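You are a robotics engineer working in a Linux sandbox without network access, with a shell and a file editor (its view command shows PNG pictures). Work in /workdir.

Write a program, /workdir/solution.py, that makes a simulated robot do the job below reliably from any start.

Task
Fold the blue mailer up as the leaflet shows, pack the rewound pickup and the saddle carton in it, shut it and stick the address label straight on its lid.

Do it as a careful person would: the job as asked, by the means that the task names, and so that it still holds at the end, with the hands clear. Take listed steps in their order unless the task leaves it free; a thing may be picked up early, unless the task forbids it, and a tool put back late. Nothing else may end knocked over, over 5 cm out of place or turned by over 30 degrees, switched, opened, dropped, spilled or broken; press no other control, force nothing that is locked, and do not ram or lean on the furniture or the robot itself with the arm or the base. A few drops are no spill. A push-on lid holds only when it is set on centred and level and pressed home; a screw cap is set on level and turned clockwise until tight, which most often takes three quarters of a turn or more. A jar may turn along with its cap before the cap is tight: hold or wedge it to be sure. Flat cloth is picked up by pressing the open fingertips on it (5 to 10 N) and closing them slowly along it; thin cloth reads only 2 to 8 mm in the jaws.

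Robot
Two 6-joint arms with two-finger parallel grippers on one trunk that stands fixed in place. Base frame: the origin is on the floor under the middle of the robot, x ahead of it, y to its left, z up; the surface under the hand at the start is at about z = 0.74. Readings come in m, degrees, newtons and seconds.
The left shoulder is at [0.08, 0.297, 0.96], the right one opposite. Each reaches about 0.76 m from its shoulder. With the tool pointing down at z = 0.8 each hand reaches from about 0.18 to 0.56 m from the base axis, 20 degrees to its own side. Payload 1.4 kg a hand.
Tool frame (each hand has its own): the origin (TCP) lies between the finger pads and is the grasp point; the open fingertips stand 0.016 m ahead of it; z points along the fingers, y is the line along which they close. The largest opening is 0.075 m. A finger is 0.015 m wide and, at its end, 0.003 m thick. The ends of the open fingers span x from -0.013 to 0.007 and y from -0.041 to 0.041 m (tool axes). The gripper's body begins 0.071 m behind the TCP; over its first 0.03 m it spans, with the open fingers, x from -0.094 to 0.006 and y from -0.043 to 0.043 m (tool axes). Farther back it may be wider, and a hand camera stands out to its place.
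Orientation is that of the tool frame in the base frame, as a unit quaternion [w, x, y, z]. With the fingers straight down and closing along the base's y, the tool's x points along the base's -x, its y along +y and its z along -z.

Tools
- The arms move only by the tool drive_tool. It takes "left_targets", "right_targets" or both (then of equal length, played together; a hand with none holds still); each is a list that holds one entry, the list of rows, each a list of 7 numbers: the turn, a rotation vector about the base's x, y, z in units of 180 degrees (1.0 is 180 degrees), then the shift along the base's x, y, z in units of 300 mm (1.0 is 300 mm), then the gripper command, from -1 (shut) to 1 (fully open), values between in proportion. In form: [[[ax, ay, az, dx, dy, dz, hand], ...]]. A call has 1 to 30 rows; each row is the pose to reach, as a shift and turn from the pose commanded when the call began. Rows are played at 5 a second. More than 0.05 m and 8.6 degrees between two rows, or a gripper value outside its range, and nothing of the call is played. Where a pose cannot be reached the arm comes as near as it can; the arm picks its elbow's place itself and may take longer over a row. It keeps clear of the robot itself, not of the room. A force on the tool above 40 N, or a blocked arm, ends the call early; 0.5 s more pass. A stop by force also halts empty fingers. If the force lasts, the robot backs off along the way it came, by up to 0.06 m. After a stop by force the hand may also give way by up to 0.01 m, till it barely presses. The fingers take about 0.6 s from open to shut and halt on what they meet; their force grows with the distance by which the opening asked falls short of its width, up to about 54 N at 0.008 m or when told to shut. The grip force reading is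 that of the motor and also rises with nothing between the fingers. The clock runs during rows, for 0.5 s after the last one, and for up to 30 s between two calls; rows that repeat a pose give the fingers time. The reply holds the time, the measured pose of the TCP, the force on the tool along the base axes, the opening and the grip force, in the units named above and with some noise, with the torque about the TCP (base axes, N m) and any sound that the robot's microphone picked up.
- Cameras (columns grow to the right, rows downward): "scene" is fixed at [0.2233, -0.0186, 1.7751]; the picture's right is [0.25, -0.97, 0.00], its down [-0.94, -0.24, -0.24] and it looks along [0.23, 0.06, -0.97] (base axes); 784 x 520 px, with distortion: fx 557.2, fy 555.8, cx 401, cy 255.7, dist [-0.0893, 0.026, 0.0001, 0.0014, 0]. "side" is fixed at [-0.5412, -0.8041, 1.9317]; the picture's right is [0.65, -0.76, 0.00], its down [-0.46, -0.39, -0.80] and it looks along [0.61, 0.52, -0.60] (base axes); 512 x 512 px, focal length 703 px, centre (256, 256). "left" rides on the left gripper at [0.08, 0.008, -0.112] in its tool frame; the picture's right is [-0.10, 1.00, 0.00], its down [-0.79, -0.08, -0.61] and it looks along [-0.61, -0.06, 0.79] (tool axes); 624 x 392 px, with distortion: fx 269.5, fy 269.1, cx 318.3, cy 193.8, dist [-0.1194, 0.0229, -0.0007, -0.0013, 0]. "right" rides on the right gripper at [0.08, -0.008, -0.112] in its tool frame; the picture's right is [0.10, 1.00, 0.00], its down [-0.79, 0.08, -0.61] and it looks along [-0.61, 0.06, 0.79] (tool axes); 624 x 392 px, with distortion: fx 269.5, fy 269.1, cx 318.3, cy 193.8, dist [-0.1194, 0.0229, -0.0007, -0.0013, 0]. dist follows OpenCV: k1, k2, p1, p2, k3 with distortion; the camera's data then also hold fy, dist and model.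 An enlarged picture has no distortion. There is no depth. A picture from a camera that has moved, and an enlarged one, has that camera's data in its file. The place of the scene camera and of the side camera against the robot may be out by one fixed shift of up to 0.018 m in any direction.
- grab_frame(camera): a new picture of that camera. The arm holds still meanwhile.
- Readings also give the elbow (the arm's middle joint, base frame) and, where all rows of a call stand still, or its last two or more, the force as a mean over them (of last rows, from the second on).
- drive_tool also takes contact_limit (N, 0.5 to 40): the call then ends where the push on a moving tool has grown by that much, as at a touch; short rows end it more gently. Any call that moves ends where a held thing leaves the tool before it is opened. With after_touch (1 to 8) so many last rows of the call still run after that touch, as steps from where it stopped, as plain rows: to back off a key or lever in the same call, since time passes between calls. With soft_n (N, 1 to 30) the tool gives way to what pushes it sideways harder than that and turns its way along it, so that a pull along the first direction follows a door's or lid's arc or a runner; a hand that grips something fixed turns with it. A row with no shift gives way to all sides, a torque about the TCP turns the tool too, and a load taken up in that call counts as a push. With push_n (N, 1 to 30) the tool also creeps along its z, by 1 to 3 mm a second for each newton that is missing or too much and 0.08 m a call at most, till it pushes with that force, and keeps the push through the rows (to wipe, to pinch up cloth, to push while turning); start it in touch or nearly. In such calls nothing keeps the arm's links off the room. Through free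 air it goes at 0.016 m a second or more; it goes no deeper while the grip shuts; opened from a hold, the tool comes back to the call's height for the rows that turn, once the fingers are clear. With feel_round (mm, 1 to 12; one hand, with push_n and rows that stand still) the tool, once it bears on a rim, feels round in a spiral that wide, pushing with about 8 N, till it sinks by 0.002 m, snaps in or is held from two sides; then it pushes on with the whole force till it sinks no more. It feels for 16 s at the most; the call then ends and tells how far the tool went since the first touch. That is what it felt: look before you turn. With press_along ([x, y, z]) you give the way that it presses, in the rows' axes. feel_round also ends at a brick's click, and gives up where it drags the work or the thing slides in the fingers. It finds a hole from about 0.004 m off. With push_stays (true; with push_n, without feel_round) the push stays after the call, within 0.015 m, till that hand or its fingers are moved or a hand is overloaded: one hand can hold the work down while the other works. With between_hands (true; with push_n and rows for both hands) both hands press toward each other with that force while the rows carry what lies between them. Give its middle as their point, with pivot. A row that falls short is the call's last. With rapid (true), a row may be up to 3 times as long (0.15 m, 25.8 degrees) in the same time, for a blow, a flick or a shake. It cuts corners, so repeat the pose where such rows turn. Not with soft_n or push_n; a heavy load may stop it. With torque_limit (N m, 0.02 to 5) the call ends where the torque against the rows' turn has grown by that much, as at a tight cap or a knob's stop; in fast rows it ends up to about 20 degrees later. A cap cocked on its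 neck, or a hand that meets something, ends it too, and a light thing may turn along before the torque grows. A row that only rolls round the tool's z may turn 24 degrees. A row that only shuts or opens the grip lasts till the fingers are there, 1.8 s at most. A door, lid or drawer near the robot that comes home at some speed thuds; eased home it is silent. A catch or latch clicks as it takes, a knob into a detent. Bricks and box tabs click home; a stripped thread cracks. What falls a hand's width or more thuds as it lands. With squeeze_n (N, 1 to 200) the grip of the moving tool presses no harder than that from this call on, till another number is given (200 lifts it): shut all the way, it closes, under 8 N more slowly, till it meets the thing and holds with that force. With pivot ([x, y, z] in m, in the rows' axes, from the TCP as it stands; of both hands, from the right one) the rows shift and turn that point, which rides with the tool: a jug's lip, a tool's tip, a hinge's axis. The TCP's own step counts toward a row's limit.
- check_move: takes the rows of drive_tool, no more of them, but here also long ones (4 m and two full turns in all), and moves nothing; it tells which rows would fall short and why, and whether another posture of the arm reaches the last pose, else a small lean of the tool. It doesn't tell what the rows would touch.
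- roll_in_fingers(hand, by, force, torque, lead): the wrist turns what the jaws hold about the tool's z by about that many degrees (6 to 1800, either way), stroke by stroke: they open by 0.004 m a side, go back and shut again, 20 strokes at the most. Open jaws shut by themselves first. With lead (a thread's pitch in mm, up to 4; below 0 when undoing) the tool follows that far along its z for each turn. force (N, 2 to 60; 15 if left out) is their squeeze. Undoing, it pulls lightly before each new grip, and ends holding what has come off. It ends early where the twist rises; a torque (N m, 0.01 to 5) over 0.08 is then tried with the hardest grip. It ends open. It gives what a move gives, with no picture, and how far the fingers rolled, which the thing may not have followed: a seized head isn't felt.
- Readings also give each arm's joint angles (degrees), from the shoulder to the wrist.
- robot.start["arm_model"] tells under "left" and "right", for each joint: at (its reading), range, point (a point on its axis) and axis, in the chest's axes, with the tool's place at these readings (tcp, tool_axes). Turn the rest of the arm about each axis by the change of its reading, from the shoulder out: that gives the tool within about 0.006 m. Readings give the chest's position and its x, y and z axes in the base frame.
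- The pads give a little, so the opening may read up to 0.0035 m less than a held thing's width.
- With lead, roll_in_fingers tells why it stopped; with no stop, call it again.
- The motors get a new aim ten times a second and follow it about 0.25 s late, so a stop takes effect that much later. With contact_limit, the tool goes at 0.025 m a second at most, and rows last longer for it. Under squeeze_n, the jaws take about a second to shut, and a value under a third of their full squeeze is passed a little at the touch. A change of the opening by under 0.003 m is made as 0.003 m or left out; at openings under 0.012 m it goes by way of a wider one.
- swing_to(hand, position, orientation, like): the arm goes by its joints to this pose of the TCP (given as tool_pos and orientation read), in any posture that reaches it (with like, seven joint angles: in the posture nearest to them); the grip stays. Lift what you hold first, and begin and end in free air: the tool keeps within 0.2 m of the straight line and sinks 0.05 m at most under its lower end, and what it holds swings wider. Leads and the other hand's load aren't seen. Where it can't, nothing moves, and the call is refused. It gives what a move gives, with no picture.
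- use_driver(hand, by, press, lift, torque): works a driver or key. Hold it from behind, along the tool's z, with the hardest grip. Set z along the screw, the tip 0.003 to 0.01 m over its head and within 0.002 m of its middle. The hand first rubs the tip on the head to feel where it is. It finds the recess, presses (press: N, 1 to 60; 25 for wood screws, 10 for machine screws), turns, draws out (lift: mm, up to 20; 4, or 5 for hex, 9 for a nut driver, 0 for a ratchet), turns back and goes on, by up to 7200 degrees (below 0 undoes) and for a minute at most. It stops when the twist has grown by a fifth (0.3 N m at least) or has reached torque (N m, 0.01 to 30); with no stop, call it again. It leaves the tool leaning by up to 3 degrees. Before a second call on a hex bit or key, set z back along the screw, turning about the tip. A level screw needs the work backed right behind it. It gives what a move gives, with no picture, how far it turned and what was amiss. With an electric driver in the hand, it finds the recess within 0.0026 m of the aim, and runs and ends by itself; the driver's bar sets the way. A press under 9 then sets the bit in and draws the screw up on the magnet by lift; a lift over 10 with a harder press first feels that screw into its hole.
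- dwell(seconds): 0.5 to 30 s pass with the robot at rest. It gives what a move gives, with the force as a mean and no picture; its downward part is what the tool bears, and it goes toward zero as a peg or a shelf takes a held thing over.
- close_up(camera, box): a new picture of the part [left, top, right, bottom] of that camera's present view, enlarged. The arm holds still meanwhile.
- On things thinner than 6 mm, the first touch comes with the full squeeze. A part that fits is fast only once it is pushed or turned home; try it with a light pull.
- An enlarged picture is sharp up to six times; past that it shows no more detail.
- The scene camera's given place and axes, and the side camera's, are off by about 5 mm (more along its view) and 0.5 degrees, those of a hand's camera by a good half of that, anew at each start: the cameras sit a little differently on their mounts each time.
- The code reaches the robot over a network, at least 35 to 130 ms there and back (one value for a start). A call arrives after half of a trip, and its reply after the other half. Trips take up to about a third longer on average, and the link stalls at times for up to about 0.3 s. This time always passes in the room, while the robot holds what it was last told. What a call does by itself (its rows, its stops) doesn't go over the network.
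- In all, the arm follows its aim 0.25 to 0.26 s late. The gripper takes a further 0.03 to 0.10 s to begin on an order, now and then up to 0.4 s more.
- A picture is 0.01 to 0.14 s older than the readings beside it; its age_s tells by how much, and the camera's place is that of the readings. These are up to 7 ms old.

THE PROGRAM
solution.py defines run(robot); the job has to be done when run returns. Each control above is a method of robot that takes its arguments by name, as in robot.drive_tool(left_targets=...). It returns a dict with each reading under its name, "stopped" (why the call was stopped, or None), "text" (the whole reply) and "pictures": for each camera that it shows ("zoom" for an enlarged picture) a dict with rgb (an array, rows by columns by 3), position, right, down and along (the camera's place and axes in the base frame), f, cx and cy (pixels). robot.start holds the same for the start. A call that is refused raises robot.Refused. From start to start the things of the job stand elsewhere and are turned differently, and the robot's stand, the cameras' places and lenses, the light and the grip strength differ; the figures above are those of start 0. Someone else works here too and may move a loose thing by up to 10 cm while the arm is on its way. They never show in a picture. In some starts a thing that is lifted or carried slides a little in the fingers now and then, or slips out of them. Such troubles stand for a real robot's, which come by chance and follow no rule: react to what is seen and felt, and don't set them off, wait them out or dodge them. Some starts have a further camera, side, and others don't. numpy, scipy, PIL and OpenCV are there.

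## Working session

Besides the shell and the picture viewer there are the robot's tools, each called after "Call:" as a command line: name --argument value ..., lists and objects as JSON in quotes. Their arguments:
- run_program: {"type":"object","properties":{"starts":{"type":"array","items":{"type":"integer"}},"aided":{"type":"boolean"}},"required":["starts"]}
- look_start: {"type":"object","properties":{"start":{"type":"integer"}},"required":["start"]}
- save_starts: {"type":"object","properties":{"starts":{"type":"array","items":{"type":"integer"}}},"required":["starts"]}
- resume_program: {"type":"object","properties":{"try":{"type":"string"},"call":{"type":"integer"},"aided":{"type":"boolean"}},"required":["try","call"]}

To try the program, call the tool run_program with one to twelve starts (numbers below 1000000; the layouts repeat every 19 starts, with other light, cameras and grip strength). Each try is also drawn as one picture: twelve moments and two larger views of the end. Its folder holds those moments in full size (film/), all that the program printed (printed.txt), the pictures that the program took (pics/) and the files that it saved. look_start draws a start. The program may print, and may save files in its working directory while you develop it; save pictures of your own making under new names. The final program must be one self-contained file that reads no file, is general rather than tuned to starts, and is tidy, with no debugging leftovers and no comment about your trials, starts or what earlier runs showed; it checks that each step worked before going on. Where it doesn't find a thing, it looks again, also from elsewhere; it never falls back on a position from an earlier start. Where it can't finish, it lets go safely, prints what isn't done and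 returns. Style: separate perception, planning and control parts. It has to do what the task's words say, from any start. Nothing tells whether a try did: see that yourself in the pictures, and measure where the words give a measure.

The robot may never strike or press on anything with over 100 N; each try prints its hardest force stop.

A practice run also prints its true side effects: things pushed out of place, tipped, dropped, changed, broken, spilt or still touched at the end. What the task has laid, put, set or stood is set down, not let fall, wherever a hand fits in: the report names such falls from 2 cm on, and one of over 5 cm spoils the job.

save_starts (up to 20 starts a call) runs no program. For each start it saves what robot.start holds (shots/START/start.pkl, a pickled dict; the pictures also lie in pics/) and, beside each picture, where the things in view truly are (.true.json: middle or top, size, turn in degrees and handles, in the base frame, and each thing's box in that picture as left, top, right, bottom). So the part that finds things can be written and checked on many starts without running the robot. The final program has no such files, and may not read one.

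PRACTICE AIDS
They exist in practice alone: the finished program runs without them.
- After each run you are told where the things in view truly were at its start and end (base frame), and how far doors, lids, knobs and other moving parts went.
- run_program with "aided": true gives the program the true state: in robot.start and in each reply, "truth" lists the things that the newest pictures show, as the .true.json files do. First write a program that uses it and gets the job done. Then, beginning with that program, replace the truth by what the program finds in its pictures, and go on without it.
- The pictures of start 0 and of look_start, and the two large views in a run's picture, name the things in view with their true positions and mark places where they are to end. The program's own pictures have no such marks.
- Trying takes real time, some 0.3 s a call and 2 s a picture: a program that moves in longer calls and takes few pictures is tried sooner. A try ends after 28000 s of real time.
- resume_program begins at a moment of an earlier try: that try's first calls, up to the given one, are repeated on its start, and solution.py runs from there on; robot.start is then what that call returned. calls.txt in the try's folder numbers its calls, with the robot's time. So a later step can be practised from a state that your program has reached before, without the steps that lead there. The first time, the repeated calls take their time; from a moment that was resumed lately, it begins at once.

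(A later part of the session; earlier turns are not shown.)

```bash
cd /workdir && sed -n 500,580p src/70_job.py && cat src/45_tracking.py
```

```text
    def peels(self):
        """The ways in which the label can be peeled off the feeder."""
        ways = peel_ways(self.things["feeder"] @ pose(LABEL_ON_FEEDER))
        return [way for way in ways if best_way(self.rig.arms, self.room, self.mailer, [way])[1]]

    def peel(self, grip):
        def strokes():
            return peel_stroke(self.mailer, self.things["feeder"] @ pose(LABEL_ON_FEEDER), grip)

        self.park("left")
        self.go("right", strokes()[0][0].pose, strokes()[0][0].opening)
        if not self.spot("feeder", "right", 15, np.arange(-6, 7, 3)):
            self.note("feeder", self.find("feeder", HAUNTS["feeder"]))
            raise Setback("the label was not where it had been")
        take, there, back = strokes()
        self.play("right", take, hold=4)
        self.play("right", there + back)

    def label_amiss(self, expected):
        """How the label is off a pose in the mailer's frame, seen from above; None if it is not near there."""
        view, by_hand = self.rig.look("scene", self.mailer.point(0, 0, 60), 130), self.mailer
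        self.fit(view, by_hand)
        box, self.mailer = self.mailer.frame, by_hand.folded(self.mailer.angles)
        found = find_figure(view, label_figure(expected), box[:3, 3], 30, yaw_of(box) + np.arange(-20, 21, 4))
        return None if found is None else flat_pose(*(inverse(box) @ found)[:2, 3], yaw_of(inverse(box) @ found), 0)

    def stick_label(self):
        peels = self.peels()
        way = self.way_for(lambda mailer: stick_ways(mailer, peels))
        self.peel(*way.details)
        self.approach("right", way.strokes(self.mailer)[0])
        amiss = self.label_amiss(hanging_label(*way.details, 30))
        if amiss is None:
            raise Setback("the label did not come along")
        take, there, back = self.choose([Way("right", 0, stick_stroke, *way.details, amiss)])[1]
        self.play("right", take + there)
        self.pins["right"] = there[-1:] + back
        self.pin("left", best_help(self.rig.arms, self.room, way, there[-1:] + back)[1])
        self.unpin("right")
        self.labelled = True

    def label(self):
        self.labelled = False
        self.achieve("stick the label on", lambda: self.labelled, self.stick_label)
        rows = [(LABEL_ON_LID[0], y, opening) for opening in (0, 38) for y in np.linspace(35, -33, 6)]
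        self.perform(self.choose(press_ways(self.mailer, rows))[0])

    def finish(self):
        """With the hands clear, see that the lid stays shut and that the label is on it."""
        for _ in range(3):
            self.let_go()
            self.locate()
            if self.is_shut():
                break
            self.shut_lid()
        amiss = self.label_amiss(pose(LABEL_ON_LID))
        if not self.is_shut() or amiss is None or abs(yaw_of(amiss)) > 6:
            raise Trouble("the lid does not stay shut" if not self.is_shut() else "the label is not straight on the lid")


def run(robot):
    job = Job(robot)
    steps = {"find the things": job.get_ready, "clear the table": job.clear_table, "raise the front and back walls": job.raise_walls,
             "fold the ears in": job.fold_ears, "roll the side walls over": job.roll_sides, "pack": job.pack,
             "fold the tuck and the wings": job.fold_flaps, "shut the lid": job.shut_lid, "stick the label on": job.label,
             "check the parcel": job.finish}
    try:
        for name, step in list(steps.items()):
            step()
            del steps[name]
        print("The mailer is packed, shut and labelled.")
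    except (Trouble, robot.Refused) as trouble:
        print(f"Stopped: {trouble}. Not done: {'; '.join(steps)}.")
        job.let_go()
# ======================================================================================
# Perception: the mailer as it is being folded
# ======================================================================================

NAMES = list(PANELS)
MOST_AT_REST = {name: 106 if name.endswith(("ear", "inner", "wing", "tuck")) else 92 for name in PANELS}
MARK_PANEL, MARK_POINT, MARK_OUTWARD, MARK_CUT = (np.array(column) for column in zip(
    *((NAMES.index(name), *rest) for name, *rest in outline_marks(4))))
MARK_FLUTED = MARK_CUT & (np.abs(MARK_OUTWARD[:, 1]) > 0.5)


def carries(crease, name):
    """Whether a panel moves when a crease is bent."""
    return name is not None and (name == crease or carries(crease, PANELS[name].parent))


MARK_MOVED_BY = np.array([[carries(crease, name) for crease in NAMES] for name in NAMES])[MARK_PANEL]


def card_depths(mailer, eye, rays, names=PANELS):
    """How far each ray from an eye goes before it meets the card."""
    depths = np.full(len(rays), np.inf)
    for name in names:
        frame = mailer.panel_frames()[name]
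        start, ways = (eye - frame[:3, 3]) @ frame[:3, :3], rays @ frame[:3, :3]
        far = (CARD / 2 - start[2]) / (ways[:, 2] + 1e-9)
        inside = ((start[:2] + far[:, None] * ways[:, :2]) @ PANELS[name].normals.T < PANELS[name].limits).all(1)
        depths = np.where(inside & (far > 0), np.minimum(depths, far), depths)
    return depths


class Edges:
    """The mailer's edges that a camera should see, and the evidence for each to either side of it in the picture."""

    def __init__(self, view, mailer, spheres, reach, chosen=True):
        eye, marks = view.frame[:3, 3], np.flatnonzero(chosen & np.ones(len(MARK_CUT), bool))
        frames = np.array(list(mailer.panel_frames().values()))[MARK_PANEL[marks]]
        middle = (frames[:, :3, :3] @ MARK_POINT[marks, :, None])[..., 0] + frames[:, :3, 3]
        outward, up = (frames[:, :3, :3] @ MARK_OUTWARD[marks, :, None])[..., 0], frames[:, :3, 2]
        facing = np.sign(((eye - middle) * up).sum(1))[:, None] * up
        rim = (unit(eye - middle) * outward).sum(1)
        points = middle + facing * np.where(MARK_CUT[marks] & ~MARK_FLUTED[marks] & (rim > 0), -CARD / 2, CARD / 2)[:, None]
        pixels, normals = edge_normals(view, points, outward - 0.02 * facing, np.cross(outward, up))
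        depths, rays = np.linalg.norm(points - eye, axis=1), unit(points - eye)
        seen = view.shows(points, 4) & (rays @ view.frame[:3, 2] > 0.45) & (card_depths(mailer, eye, rays) > depths - 6)
        seen &= (np.abs((rays * up).sum(1)) > 0.06) & ~hidden_by(spheres, eye, rays, depths)
        bare = np.isinf(card_depths(mailer, eye, view.rays(pixels + 3 * normals)))
        stark = bare | (MARK_FLUTED[marks] & (rim * CARD * view.focal[0] / depths > 2))
        neighbours = np.array([mailer.angles[name] for name in NAMES])[MARK_PANEL[marks]]
        on_own_crease = (MARK_OUTWARD[marks] * np.array([PANELS[name].outward for name in NAMES])[MARK_PANEL[marks]]).sum(1) < -0.9
        seen &= stark | MARK_CUT[marks] | (on_own_crease & (neighbours > 20))
        self.marks, self.points, self.pixels, self.normals, self.stark = (a[seen] for a in (marks, points, pixels, normals, stark))
        self.offsets = np.arange(-int(reach), int(reach) + 0.1, 0.5)
        self.evidence = np.zeros((len(self.marks), len(self.offsets)))
        if len(self.marks):
            places = self.pixels[:, None] + self.normals[:, None] * np.arange(-int(reach) - 1.5, int(reach) + 1.6, 0.5)[:, None]
            blue, shade = sample(view.blue, places), np.log(sample(view.smooth, places)[..., 2])
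            (inside, outside), step = (blue[:, :-6], blue[:, 6:]), np.abs(shade[:, :-6] - shade[:, 6:])
            self.evidence = np.nan_to_num((inside > 0.12) * np.where(
                self.stark[:, None], np.clip((inside - outside) / 0.4 - 0.15, 0, 1.5) * (outside < 0.25),
                np.clip(step / 0.25 - 0.2, 0, 0.6) * (outside > 0.12))) ** 2

    def matches(self, width):
        """For each edge point, the likeliest offset of its picture within a width, and the trust in that."""
        weights = self.evidence * np.exp(-0.5 * (self.offsets / width) ** 2)
        total = weights.sum(1)
        return weights @ self.offsets / (total + 1e-9), total / (total + 0.7)

    def support(self, width):
        """How much speaks for these edges, less what their absence speaks against them."""
        return (self.matches(width)[1] - np.where(self.stark, 0.35, 0.1)).sum()


class Silhouette:
    """Rays through a picture near the mailer, each with what it tells: card (above 0) or none (below 0)."""

    def __init__(self, view, mailer, spheres):
        self.eye, middle = view.frame[:3, 3], mailer.point(0, 40, 30)
        distance = np.linalg.norm(middle - self.eye)
        step = max(int(4 * view.focal[0] / distance), 2)
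        rows, columns = np.mgrid[step // 2:view.size[1]:step, step // 2:view.size[0]:step].reshape(2, -1)
        rays, blue = view.rays(np.c_[columns, rows]), view.blue[rows, columns]
        signs = np.where(blue > 0.2, 1.0, np.where(blue < -0.1, -1.0, 0.0))
        keep = np.flatnonzero((signs != 0) & (np.linalg.norm(np.cross(rays, middle - self.eye), axis=1) < 260))
        keep = keep[(signs[keep] > 0) | ~hidden_by(spheres, self.eye, rays[keep], distance + 60)]
        self.rays, self.signs = rays[keep], 0.1 * signs[keep]

    def covered(self, mailer, names=PANELS):
        return np.isfinite(card_depths(mailer, self.eye, self.rays, names))

    def support(self, mailer):
        return self.signs @ self.covered(mailer)


def track_mailer(view, mailer, spheres, doubts, shift):
    """Fit the mailer's pose, as this camera has it, and its creases to a picture.

    The doubts tell by how many degrees each crease may be off, the shift by how far the whole may be."""
    spread = np.r_[shift, shift, 1.3, 0.6, 0.6, shift / 3, [doubts[name] for name in NAMES]]
    distance = np.linalg.norm(mailer.point(0, 0, 20) - view.frame[:3, 3])
    guess, x = mailer, np.zeros(len(spread))
    for width in np.geomspace(max(1.2 * shift * view.focal[0] / distance, 3), 1.5, 14):
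        edges = Edges(view, mailer, spheres, 2.5 * width + 1)
        offsets, trust = edges.matches(width)
        slopes = np.stack([((view.project(edges.points + way) - edges.pixels) * edges.normals).sum(1) for way in np.eye(3)], 1)
        frames = [guess.frame] * 3 + list(mailer.panel_frames().values())
        hinges = [(np.zeros(3), way) for way in np.eye(3)] + [(panel.hinge, panel.axis) for panel in PANELS.values()]
        turns = np.stack([(np.cross(frame[:3, :3] @ axis, edges.points - apply(frame, hinge)) * slopes).sum(1)
                          for frame, (hinge, axis) in zip(frames, hinges)], 1)
        turns[:, 3:] *= MARK_MOVED_BY[edges.marks]
        jacobian = np.c_[slopes @ guess.frame[:3, :3], np.radians(turns)]
        weighted = jacobian.T * trust / (2 + width) ** 2
        information = weighted @ jacobian + np.diag(spread ** -2.0)
        x += np.linalg.solve(information, weighted @ offsets - x / spread ** 2)
        mailer = Mailer(guess.frame @ small_motion(x), {name: guess.angles[name] + more for name, more in zip(NAMES, x[6:])})
    return Sight(mailer, Edges(view, mailer, spheres, 5), np.sqrt(np.diag(np.linalg.inv(information))), x / spread)


class Sight:
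    """The mailer as fitted to a picture, with how well it fits and how sure each crease's angle is."""

    def __init__(self, mailer, edges, errors, surprise):
        self.mailer, self.doubts = mailer, dict(zip(NAMES, errors[6:]))
        self.score = edges.support(1.5) - np.minimum(surprise ** 2, 9).sum() / 2
        matched = edges.matches(1.5)[1][edges.stark] > 0.3
        self.good = matched.sum() > 30 and matched.mean() > 0.65

    def levelled(self, about):
        """The mailer laid level again, turned about a point, with its creases within what is possible."""
        frame = self.mailer.frame
        axes = turn(Z, yaw_of(frame))
        angles = {name: np.clip(angle, 0, MOST_AT_REST[name]) for name, angle in self.mailer.angles.items()}
        return Mailer(pose(about - axes @ apply(inverse(frame), about), axes), angles)


def scan_crease(view, silhouette, mailer, spheres, name):
    """The angle of one crease that a picture supports best, wherever the crease is believed to be."""
    moved = [panel for panel in PANELS if carries(name, panel)]
    rest, marks = silhouette.covered(mailer, set(PANELS) - set(moved)), MARK_MOVED_BY[:, NAMES.index(name)]

    def support(angle):
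        state = mailer.folded({name: angle})
        return (Edges(view, state, spheres, 7, marks).support(2.5) + silhouette.signs @ (rest | silhouette.covered(state, moved))
                - abs(angle - mailer.angles[name]) / 20)

    return max(range(0, MOST_AT_REST[name] + 1, 4), key=support)


def see_mailer(view, mailer, spheres, doubts):
    """The best fit from several first guesses; creases that are much in doubt are searched all round."""
    def score(sight):
        return sight.score + silhouette.support(sight.mailer)

    silhouette = Silhouette(view, mailer, spheres)
    guesses = [mailer] + [mailer.folded({"lid": lid}) for lid in (40, 75, 90) if doubts["lid"] > 9 and mailer.angles["lid"] > 20]
    sight = max((track_mailer(view, guess, spheres, doubts, shift) for guess in guesses for shift in (4, 10)), key=score)
    if not sight.good:
        sight = max(sight, *(track_mailer(view, guess.moved(guess.frame @ flat_pose(*step, 0)), spheres, doubts, 12)
                             for guess in guesses[:2] for step in itertools.product((-22, 0, 22), (-22, 0, 22), (-7, 7))), key=score)
    for name in [name for name in CREASES if doubts[name] > 9]:
        angle = scan_crease(view, silhouette, sight.mailer, spheres, name)
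        if abs(angle - sight.mailer.angles[name]) > 8:
            other = track_mailer(view, sight.mailer.folded({name: angle}), spheres, doubts, 4)
            sight = other if score(other) > score(sight) + 3 else sight
    return sight
```

```bash
cd /workdir && cat src/10_geometry.py src/20_things.py src/40_perception.py
```

```text
"""Fold a roll-end mailer, pack two things in it, shut it and label it.

Lengths are in millimetres, joint angles in radians and all other angles in degrees.
The mailer's own frame has X to the right, Y from the front wall to the lid and Z up.
"""
import contextlib
import copy
import functools
import itertools
import re

import cv2
import numpy as np
from scipy.optimize import least_squares
from scipy.sparse.csgraph import dijkstra
from scipy.spatial.transform import Rotation

X, Y, Z = np.eye(3)
HANDS = ("left", "right")
OTHER = {"left": "right", "right": "left"}
SIDE = {"left": -1, "right": 1}


class Trouble(Exception):
    """A step cannot be done."""


class Setback(Trouble):
    """A step did not work, but may when it is planned afresh."""


# ======================================================================================
# Geometry
# ======================================================================================

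def sin(degrees):
    return np.sin(np.radians(degrees))


def cos(degrees):
    return np.cos(np.radians(degrees))


def unit(v):
    v = np.asarray(v, float)
    return v / np.linalg.norm(v, axis=-1, keepdims=True)


def turn(axis, degrees):
    return cv2.Rodrigues(unit(axis) * np.radians(degrees))[0]


def pose(position=(0, 0, 0), axes=np.eye(3)):
    position, axes = np.asarray(position, float), np.asarray(axes, float)
    frame = np.zeros(np.broadcast_shapes(position.shape[:-1], axes.shape[:-2]) + (4, 4))
    frame[..., :3, :3], frame[..., :3, 3], frame[..., 3, 3] = axes, position, 1
    return frame


def small_motion(x):
    """The pose for a shift x[:3] and a rotation vector x[3:6] in degrees."""
    return pose(x[:3], cv2.Rodrigues(np.radians(np.array(x[3:6], float)))[0])


def flat_pose(x, y, yaw, z):
    return pose((x, y, z), turn(Z, yaw))


def yaw_of(frame):
    return np.degrees(np.arctan2(frame[1, 0], frame[0, 0]))


def wrap(angle, period=360):
    return (angle + period / 2) % period - period / 2


def apply(frame, points):
    return np.asarray(points, float) @ frame[:3, :3].T + frame[:3, 3]


def inverse(frame):
    return np.linalg.inv(frame)


def turn_between(a, b):
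    """The rotation vector, in degrees, that takes the axes of pose a to those of pose b."""
    return np.degrees(Rotation.from_matrix(b[..., :3, :3] @ np.swapaxes(a[..., :3, :3], -1, -2)).as_rotvec())


def blend(a, b, share):
    axes = cv2.Rodrigues(np.radians(turn_between(a, b)) * share)[0] @ a[:3, :3]
    return pose(a[:3, 3] * (1 - share) + b[:3, 3] * share, axes)


def arc(centre, radius, first, last, count):
    return [(centre[0] + radius * cos(a), centre[1] + radius * sin(a)) for a in np.linspace(first, last, count)]


def rectangle(x0, x1, y0, y1):
    return [(x0, y0), (x1, y0), (x1, y1), (x0, y1)]


# ======================================================================================
# Models of the things
# ======================================================================================

TABLE = 740.0
CARD = 2.6
HALF_WIDTH, HALF_DEPTH, WALL = 83.3, 51.5, 58.0
LID_END = 209.4
FULL_FOLD = 141.0
SIZES = {"pickup": (92, 19, 16), "carton": (72, 44, 17), "feeder": (120, 118, 75), "label": (60, 80, 0)}
ITEMS = ("carton", "pickup")
LID_TOP = 60.5
LABEL_ON_FEEDER, LABEL_ON_LID = (0, -42.7, 75), (22, 1, LID_TOP)
LEAFLET_SLOPE = 58.0


class Panel:
    """A flat piece of the blank: its outline there, and the crease that joins it to its parent."""

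    def __init__(self, parent, hinge, outward, outline):
        self.parent = parent
        self.hinge = np.array([*hinge, CARD / 2])
        self.outward = np.array([*outward, 0.0])
        self.axis = np.cross(self.outward, Z)
        self.outline = np.array(outline, float)
        if cv2.contourArea(self.outline.astype(np.float32), oriented=True) < 0:
            self.outline = self.outline[::-1]
        hull = cv2.convexHull(self.outline.astype(np.float32))[:, 0].astype(float)
        along = unit(np.roll(hull, -1, 0) - hull)
        self.normals = np.c_[along[:, 1], -along[:, 0]]
        self.limits = (self.normals * hull).sum(1)
        on_crease = np.abs((self.outline - hinge) @ outward) < 1
        self.stiffness = 0.021 * np.ptp(self.outline[on_crease] @ self.axis[:2]) if parent else 0.0


def cut_panels():
    def mirrored(half):
        return half + [(-x, y) for x, y in half[::-1] if x > 0.01]

    panels = {
        "base": Panel(None, (0, HALF_DEPTH), (0, -1), rectangle(-HALF_WIDTH, HALF_WIDTH, -HALF_DEPTH, HALF_DEPTH)),
        "front": Panel("base", (0, -HALF_DEPTH), (0, -1),
                       mirrored(arc((0, -109.6), 11, 90, 0, 5) + [(80, -109.6), (80, -HALF_DEPTH)])),
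        "back": Panel("base", (0, HALF_DEPTH), (0, 1), rectangle(-80, 80, HALF_DEPTH, 109.4)),
        "lid": Panel("back", (0, 109.4), (0, 1), rectangle(-72.5, 72.5, 109.4, 209.4)),
        "tuck": Panel("lid", (0, 209.4), (0, 1), mirrored([(67.3, 209.4)] + arc((46.3, 240.3), 21, 0, 90, 5))),
    }
    ear = [(80, 55), (123.5, 55), (127.5, 59), (127.5, 92), (102, 106), (80, 107.3)]
    wing = [(72.5, 112.5), (79, 113.5), (86, 116.5), (94.5, 122.3), (103, 130.5), (113, 143.5), (121, 155),
            (121, 185.5), (72.5, 202.5)]
    for name, s in SIDE.items():
        def add(part, parent, hinge_x, outline):
            panels[f"{name} {part}"] = Panel(parent, (s * hinge_x, 0), (s, 0), [(s * x, y) for x, y in outline])
        add("front ear", "front", 80, [(x, -y) for x, y in ear])
        add("back ear", "back", 80, ear)
        add("outer", "base", HALF_WIDTH, rectangle(HALF_WIDTH, 141.3, -52.9, 52.9))
        add("top", f"{name} outer", 141.3, rectangle(141.3, 148.1, -48.7, 48.7))
        add("inner", f"{name} top", 148.1, [(148.1, -48.4), (204.3, -45.8), (204.3, 45.8), (148.1, 48.4)])
        add("wing", "lid", 72, wing)
    return panels


PANELS = cut_panels()
CREASES = [name for name in PANELS if name != "base"]
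EARS = {wall: [f"{side} {wall} ear" for side in SIDE] for wall in ("front", "back")}


class Mailer:
    """The mailer's place on the table and the angle of each crease; the base's angle tips it back over its rear edge."""

    def __init__(self, frame, angles=None):
        self.frame = frame
        self.angles = dict.fromkeys(PANELS, 0.0) | (angles or {})
        self.frames = None

    def folded(self, angles):
        return Mailer(self.frame, self.angles | angles)

    def moved(self, frame):
        return Mailer(frame, self.angles)

    def panel_frames(self):
        """For each panel, the pose that takes its points from the flat blank to the room."""
        if self.frames is None:
            self.frames = {}
            for name, panel in PANELS.items():
                axes = turn(panel.axis, self.angles[name])
                self.frames[name] = self.frames.get(panel.parent, self.frame) @ pose(panel.hinge - axes @ panel.hinge, axes)
        return self.frames

    def point(self, x, y, z=0.0):
        return apply(self.frame, (x, y, z))

    def top(self):
        frames = self.panel_frames()
        return max((panel.outline @ frames[name][2, :2]).max() + frames[name][2, 3] for name, panel in PANELS.items()) + CARD

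    def rise(self, name):
        """How high above the table the underside of a panel's free edge is."""
        panel = PANELS[name]
        edge = panel.outline[np.argmax(panel.outline @ panel.outward[:2])]
        return apply(self.panel_frames()[name], (*edge, 0))[2] - self.frame[2, 3]

    def direction(self, x, y, z=0.0):
        return self.frame[:3, :3] @ (x, y, z)

    def torque(self, name, angle):
        """What it takes, in N mm, to bend a crease from where it rests to this angle."""
        return PANELS[name].stiffness * np.clip(angle - self.angles[name] + 3, 0, angle / 2 + 6)

    def sprung_back(self, angles, held=False):
        """The mailer after creases were bent to these angles and let go: they keep about half."""
        share = 0.58 if held else 0.52
        return self.folded({name: max(self.angles[name], share * angle - 3) for name, angle in angles.items()})

    def distances(self, points, names=PANELS, within=np.inf):
        """How far each point is from the nearest of these panels; exact up to the given distance."""
        frames = self.panel_frames()
        nearest = np.full(len(points), np.inf, points.dtype)
        for name in names:
            panel, frame = PANELS[name], frames[name].astype(points.dtype)
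            above = np.abs(points @ frame[:3, 2] - frame[:3, 3] @ frame[:3, 2] - CARD / 2) - CARD / 2
            near = np.flatnonzero(above < within)
            flat = frame[:3, :2].T @ (points[near] - frame[:3, 3]).T
            beside = (panel.normals.astype(points.dtype) @ flat - panel.limits.astype(points.dtype)[:, None]).max(0)
            nearest[near] = np.minimum(nearest[near], np.hypot(np.maximum(beside, 0), np.maximum(above[near], 0)))
        return nearest


class Block:
    """A box-shaped thing or obstacle; the frame's origin is its middle."""

    def __init__(self, frame, size):
        self.frame, self.size = frame, np.array(size, float)
        self.top = frame[2, 3] + np.abs(frame[2, :3]) @ self.size / 2

    def distances(self, points):
        frame = self.frame.astype(points.dtype)
        beyond = np.abs(frame[:3, :3].T @ (points - frame[:3, 3]).T) - self.size.astype(points.dtype)[:, None] / 2
        return np.sqrt((np.maximum(beyond, 0) ** 2).sum(0)) + np.minimum(beyond.max(0), 0)


def obstacle(name, frame):
    """The block that a thing fills, from its pose on the table."""
    if name == "leaflet":
        return Block(frame @ pose(axes=turn(X, LEAFLET_SLOPE)) @ pose((0, 151, -60)), (440, 302, 120))
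    if name == "feeder":
        return Block(frame @ pose((0, -12, 37.5)), (120, 142, 75))
    return Block(frame @ pose((0, 0, SIZES[name][2] / 2)), SIZES[name])


def spheres_in(name, frame):
    """Spheres (x, y, z, radius) that roughly fill a thing that is to be packed."""
    length, width, height = SIZES[name]
    middles = itertools.product(np.linspace(8 - length / 2, length / 2 - 8, 7), np.linspace(8 - width / 2, width / 2 - 8, 3), [height / 2])
    return np.c_[apply(frame, list(middles)), np.full(21, 12.0)]


# ======================================================================================
# Perception: pictures, the flat blank, calibration
# ======================================================================================

WORK_AREA = np.array([400, -50, TABLE])


class View:
    """A picture with the camera that took it."""

    def __init__(self, picture):
        self.rgb = np.asarray(picture["rgb"])
        left, _, right = np.linalg.svd(np.c_[picture["right"], picture["down"], picture["along"]])
        self.given = pose(1000 * np.asarray(picture["position"]), left @ right)
        self.frame = self.given
        self.focal = np.array([picture["f"], picture.get("fy", picture["f"])], float)
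        self.centre = np.array([picture["cx"], picture["cy"]], float) - 0.5
        self.dist = np.array(picture.get("dist", np.zeros(5)), float)
        self.size = np.array(self.rgb.shape[1::-1])
        self.hand = self.motor = None
        self.arms = np.zeros((0, 4))
        self.smooth = cv2.GaussianBlur(self.rgb.astype(np.float32), (0, 0), 0.8) + 6
        self.blue = (self.smooth[..., 2] - self.smooth[..., 0]) / (self.smooth[..., 2] + self.smooth[..., 0])

    def colours(self):
        """Which pixels show each of the colours that matter, judged against the table's own colour."""
        rows, columns = np.nonzero(self.blue[::8, ::8] < -0.15)
        nearest = np.argsort(np.linalg.norm(self.on_level(8 * np.c_[columns, rows], TABLE) - WORK_AREA, axis=1))[:400]
        table = np.median(self.smooth[8 * rows[nearest], 8 * columns[nearest]], 0) if len(rows) > 9 else (140, 105, 68)
        red, green, blue = np.moveaxis(np.log(self.smooth / table), -1, 0)
        green, blue = green - red, blue - red
        colours = {"table": (np.abs(green) < 0.07) & (np.abs(blue) < 0.2) & (red > -0.65),
                   "blue": green > 0.5,
                   "white": (red > 0.05) & (blue > 0.4) & (green < 0.5),
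                   "dark": (green < 0.5) & ((red < -0.75) | ((red < -0.3) & (blue > 0.35))),
                   "yellow": (green > 0.03) & (blue < -0.33)}
        colours |= {"print": colours["dark"] | colours["yellow"], "paper": (blue > 0.4) & ~colours["dark"],
                    "ground": colours["table"] | colours["blue"]}
        free = ~hidden_by(self.arms, self.frame[:3, 3], self.rays(np.mgrid[:self.size[1]:4, :self.size[0]:4][::-1].reshape(2, -1).T), 2000)
        free = cv2.resize(free.reshape(-(-self.size[1] // 4), -1).astype(np.float32), tuple(self.size))
        return {name: mask * free for name, mask in colours.items()}

    def project(self, points, frame=None):
        """Pixels of points in the room; those far outside the lens's field come out off the picture."""
        frame = self.frame if frame is None else frame
        local = (np.asarray(points, float) - frame[:3, 3]) @ frame[:3, :3]
        depth = np.maximum(local[..., 2], 1.0)
        x, y = local[..., 0] / depth, local[..., 1] / depth
        r2 = np.minimum(x * x + y * y, 3.2)
        k1, k2, p1, p2, k3 = self.dist
        radial = 1 + k1 * r2 + k2 * r2 ** 2 + k3 * r2 ** 3
        near = r2 < 3.2
        bent = np.stack([x * radial + near * (2 * p1 * x * y + p2 * (r2 + 2 * x * x)),
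                         y * radial + near * (p1 * (r2 + 2 * y * y) + 2 * p2 * x * y)], -1)
        return bent * self.focal + self.centre

    def rays(self, pixels):
        if not len(pixels):
            return np.zeros((0, 3))
        matrix = np.array([[self.focal[0], 0, self.centre[0]], [0, self.focal[1], self.centre[1]], [0, 0, 1]])
        stop = (cv2.TERM_CRITERIA_COUNT, 20, 0)
        flat = cv2.undistortPointsIter(np.asarray(pixels, float).reshape(-1, 1, 2), matrix, self.dist, None, None, stop)
        return unit(np.c_[flat[:, 0], np.ones(len(flat))] @ self.frame[:3, :3].T)

    def on_level(self, pixels, height):
        rays = self.rays(pixels)
        return self.frame[:3, 3] + rays * ((height - self.frame[2, 3]) / rays[:, 2:])

    def shows(self, points, margin=0):
        pixels = self.project(points)
        return ((pixels >= margin) & (pixels < self.size - margin)).all(-1)

    def top_view(self, image, plane, reach, step):
        """The image laid onto a plane: rows along its Y, columns along its X, from -reach to reach."""
        line = np.arange(-reach, reach + 0.1 * step, step)
        grid = np.stack([*np.meshgrid(line, line), np.zeros((len(line),) * 2)], -1)
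        return sample(image, self.project(apply(plane, grid)))


def sample(image, pixels):
    pixels = np.clip(pixels, -9, 9999).astype(np.float32)
    return cv2.remap(image, pixels[..., 0], pixels[..., 1], cv2.INTER_LINEAR,
                     borderMode=cv2.BORDER_CONSTANT, borderValue=(np.nan,) * 4)


def hidden_by(spheres, eye, rays, depths):
    """Which rays pass through one of the spheres (x, y, z, radius) before they end."""
    along = rays @ (spheres[:, :3] - eye).T
    beside = ((spheres[:, :3] - eye) ** 2).sum(1) - along ** 2
    return ((beside < (spheres[:, 3] + 0.012 * along) ** 2) & (along > 1.2 * spheres[:, 3]) & (along < np.reshape(depths, (-1, 1)) + spheres[:, 3])).any(1)


def outline_marks(step):
    """Points along the panels' edges: (panel, point in the flat blank, outward direction, is it a cut edge)."""
    marks = []
    flat = Mailer(np.eye(4))
    for name, panel in PANELS.items():
        for a, b in zip(panel.outline, np.roll(panel.outline, -1, 0)):
            length = np.linalg.norm(b - a)
            if length < 6:
                continue
            along = (b - a) / length
            outward = np.array([along[1], -along[0], 0])
            count = max(1, int((length - 4) / step))
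            for s in 2 + (np.arange(count) + 0.5) * (length - 4) / count:
                point = np.array([*(a + along * s), CARD / 2])
                marks.append((name, point, outward, flat.distances(point[None] + 4 * outward)[0] > 2))
    return marks


BLANK_EDGE = np.array([(point, outward) for _, point, outward, cut in outline_marks(5) if cut])


def box_corners(size, middle=(0, 0, 0)):
    return np.array(list(itertools.product((-0.5, 0.5), repeat=3))) * size + middle


def card_figure(mailer):
    """A figure is a list of (colour, corner points) that describes a thing as it stands on the table."""
    frames = mailer.moved(np.eye(4)).panel_frames()
    return [("blue", apply(frames[name], np.c_[panel.outline, np.full(len(panel.outline), CARD)])) for name, panel in PANELS.items()]


def label_figure(frame):
    return [("white", apply(frame, box_corners(SIZES["label"])))]


FIGURES = {
    "blank": card_figure(Mailer(np.eye(4))),
    "pickup": [("dark", box_corners(SIZES["pickup"], (0, 0, 8)))],
    "carton": [("print", box_corners(SIZES["carton"], (0, 0, 8.5))), ("yellow", box_corners((60, 14, 0), (0, 0, 17)))],
    "feeder": [("dark", box_corners(SIZES["feeder"], (0, 0, 37.5))), *label_figure(pose(LABEL_ON_FEEDER))],
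    "leaflet": [("paper", box_corners((430, 50, 0), (0, 25, 0)) @ turn(X, LEAFLET_SLOPE).T)],
}


def search_figure(view, figure, near, reach, yaws, step=3.0):
    """The pose on the table at which a thing's colours best match a picture, and the share that matches."""
    eye, near = view.frame[:3, 3], np.asarray(near)[:2]

    def shadow(points, yaw):
        rays = apply(flat_pose(*near, yaw, TABLE), points) - eye
        return (eye + rays * (TABLE - eye[2]) / rays[:, 2:])[:, :2] - near

    shadows = [[shadow(points, yaw) for _, points in figure] for yaw in yaws]
    half = int(max(np.abs(part).max() for parts in shadows for part in parts) / step + 14 / step) + 1
    reach = step * int(reach / step)
    names = sorted({colour for colour, _ in figure})
    *seen, ground = (np.nan_to_num(view.top_view(view.colours[colour], pose((*near, TABLE)), reach + half * step, step))
                     for colour in names + ["table" if names in (["blue"], ["paper"]) else "ground"])
    evidence = [image - ground for image in seen] + [ground - np.max(seen, 0)]
    best = (-np.inf, None)
    for yaw, parts in zip(yaws, shadows):
        paint = np.zeros((2 * half + 1,) * 2, np.uint8)
        for (colour, _), part in zip(figure, parts):
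            corners = np.round((part / step + half) * 16).astype(np.int32)
            cv2.fillConvexPoly(paint, cv2.convexHull(corners), names.index(colour) + 1, shift=4)
        paint[(cv2.dilate(paint, np.ones((2 * int(9 / step) + 1,) * 2)) > 0) & (paint == 0)] = len(evidence)
        scores = sum(cv2.matchTemplate(image, (paint == i + 1).astype(np.float32), cv2.TM_CCORR) for i, image in enumerate(evidence))
        _, score, _, (column, row) = cv2.minMaxLoc(scores / np.count_nonzero(paint))
        if score > best[0]:
            best = (score, flat_pose(near[0] + column * step - reach, near[1] + row * step - reach, yaw, TABLE))
    return best[1], best[0]


def find_figure(view, figure, near, reach, yaws):
    """Search for a thing, then settle its pose finely; None if nothing in the picture is like it."""
    frame, score = search_figure(view, figure, near, reach, yaws)
    for reach, yaws, step in ((21, np.arange(-8, 9, 2), 1.5), (4, np.arange(-2, 2.1, 0.5), 0.7)):
        frame, score = search_figure(view, figure, frame[:2, 3], reach, yaw_of(frame) + yaws, step)
    return frame if score > 0.4 else None


def table_edges(view):
    """How near to the robot (x) and how far to the left (y) the table is seen to reach."""
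    line = np.arange(-600, 601, 2.5)
    top = np.nan_to_num(view.top_view(view.colours["ground"], pose(WORK_AREA), 600, 2.5))
    along_y, along_x = top[:, np.abs(line) < 140].mean(1), top[np.abs(line) < 260].mean(0)
    return WORK_AREA[0] + line[np.argmax(along_x > 0.6)], WORK_AREA[1] + line[::-1][np.argmax(along_y[::-1] > 0.6)]


def edge_normals(view, points, outward, along, frame=None):
    """Pixels of edge points and the directions across the edge in the picture."""
    pixels = view.project(points, frame)
    tangent = unit(view.project(points + along, frame) - pixels + 1e-9)
    normals = np.stack([tangent[:, 1], -tangent[:, 0]], -1)
    flip = ((view.project(points + outward, frame) - pixels) * normals).sum(-1) < 0
    return pixels, np.where(flip[:, None], -normals, normals)


def blank_edges(view, blank, frame, reach):
    """Where the flat blank's edges show in a picture: their points on the blank, pixels and normals."""
    local, outward = BLANK_EDGE[:, 0].copy(), BLANK_EDGE[:, 1] @ blank[:3, :3].T
    facing = ((frame[:3, 3] - apply(blank, local)) * outward).sum(-1) > 0
    local[:, 2] = np.where(facing, 0, CARD)
    pixels, normals = edge_normals(view, apply(blank, local), outward, np.cross(outward, Z), frame)
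    steps = np.arange(-reach - 3, reach + 3.1, 0.5)
    blue = sample(view.blue, pixels[:, None] + normals[:, None] * steps[:, None])
    fall = np.where((blue[:, :-12] > 0.12) & (blue[:, 12:] < -0.12), blue[:, 4:-8] - blue[:, 8:-4], 0)
    window = np.clip(fall.argmax(1)[:, None] + np.arange(-3, 4), 0, fall.shape[1] - 1)
    weights = np.take_along_axis(fall, window, 1) ** 2 + 1e-9
    found = pixels + normals * ((steps[6:-6][window] * weights).sum(1) / weights.sum(1))[:, None]
    seen = fall.max(1) > 0.1
    return local[seen], found[seen], normals[seen]


def edge_errors(view, edges, blank, frame):
    local, found, normals = edges
    return ((view.project(apply(blank, local), frame) - found) * normals).sum(-1)


def fit_camera(view, blank, frame):
    """Move a camera until the blank's outline matches its picture; gives the pose and the edges."""
    scale = np.array([20, 20, 20, 4, 4, 4.0])
    about_blank = pose(blank[:3, 3])
    x = np.zeros(6)

    def moved(x):
        return about_blank @ small_motion(x) @ inverse(about_blank) @ frame

    for reach in (24, 14, 8, 4, 3):
        edges = blank_edges(view, blank, moved(x), reach)
        x = least_squares(lambda x: np.r_[edge_errors(view, edges, blank, moved(x)), x / scale], x,
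                          loss="soft_l1", f_scale=max(0.5, reach / 10), x_scale=scale).x
    good = np.abs(edge_errors(view, edges, blank, moved(x))) < 1.5
    return moved(x), tuple(part[good] for part in edges)


def read_blank(view, near, reach, yaws):
    """Find the flat blank in a picture: its pose as that camera has it, and its edges; or None."""
    rough, score = search_figure(view, FIGURES["blank"], near, reach, yaws)
    if score < 0.15:
        return None
    frame, edges = fit_camera(view, rough, view.frame)
    if len(edges[0]) < 45:
        return None
    seen = view.frame @ inverse(frame) @ rough
    return flat_pose(seen[0, 3], seen[1, 3], yaw_of(seen), TABLE), edges


def open_fingertips(view):
    """The apexes of the open fingers in their hand's picture: (point in the hand's frame, pixel) of those seen."""
    found = []
    for side in (-1, 1):
        apex = np.array([5.6, side * 39.7, 0])
        top, inside = view.project([apex, (3, side * 43, -25)], view.mount)
        offsets = np.stack(np.meshgrid(np.arange(-20, 20, 0.25), np.arange(-20, 45, 0.25)), -1)
        patch = sample(view.smooth, top + offsets)
        column, row = np.clip(4 * (inside - top + 20), 6, (153, 253)).astype(int)
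        finger = np.median(patch[row - 6:row + 6, column - 6:column + 6], (0, 1))
        behind = np.median(patch[:25], (0, 1)) - finger
        if np.linalg.norm(behind) < 40 or patch[:25].std((0, 1)).max() > 12:
            continue
        labels = cv2.connectedComponents(((patch - finger) @ behind < 0.5 * behind @ behind).astype(np.uint8))[1]
        rows, columns = np.nonzero(labels == labels[row, column])
        if labels[row, column] and rows.min() > 25:
            found.append((apex, top + np.array([columns[rows < rows.min() + 6].mean(), rows.min()]) / 4 - 20))
    return found


class Calibration:
    """What the readings and the cameras' data are off by, found from pictures of the flat blank."""

    def __init__(self, arms):
        self.arms = arms
        self.mounts = {camera: np.zeros(6) for camera in (*HANDS, "scene")}
        self.sightings = []
        self.fingertips = {hand: [] for hand in HANDS}

    def camera_frame(self, view, zero_error=None, mount=None):
        if view.hand is None:
            mount = self.mounts["scene"] if mount is None else mount
            return view.given @ small_motion(mount)
        arm = self.arms[view.hand]
        zero_error = arm.zero_error if zero_error is None else zero_error
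        mount = self.mounts[view.hand] if mount is None else mount
        return arm.forward(view.motor + zero_error + view.sag) @ view.mount @ small_motion(mount)

    def solve(self, blank):
        """Fit the joints' zero errors, the cameras' mounts and the blank's pose; gives that pose."""
        spread = np.r_[[1.5] * 12, ([2.5] * 3 + [0.3] * 3) * 2, [11] * 3, [0.5] * 3, 30, 30, 5]

        def unpack(x):
            zero = {"left": np.radians(x[:6]), "right": np.radians(x[6:12]), None: None}
            mounts = {"left": x[12:18], "right": x[18:24], None: x[24:30]}
            return zero, mounts, blank @ flat_pose(*x[30:], 0)

        def errors(x):
            zero, mounts, frame = unpack(x)
            parts = [x / spread]
            for view, edges in self.sightings:
                camera = self.camera_frame(view, zero[view.hand], mounts[view.hand])
                parts.append(edge_errors(view, edges, frame, camera) * 3 / np.sqrt(len(edges[0])))
            for hand in HANDS:
                for view, point, pixel in self.fingertips[hand]:
                    camera = view.mount @ small_motion(mounts[hand])
                    parts.append(view.project(point, camera) - pixel)
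            return np.concatenate(parts)

        zero, mounts, frame = unpack(least_squares(errors, np.zeros(33), x_scale=spread, loss="soft_l1", max_nfev=20).x)
        for hand in HANDS:
            self.arms[hand].zero_error, self.mounts[hand] = zero[hand], mounts[hand]
        self.mounts["scene"] = mounts[None]
        return frame
```

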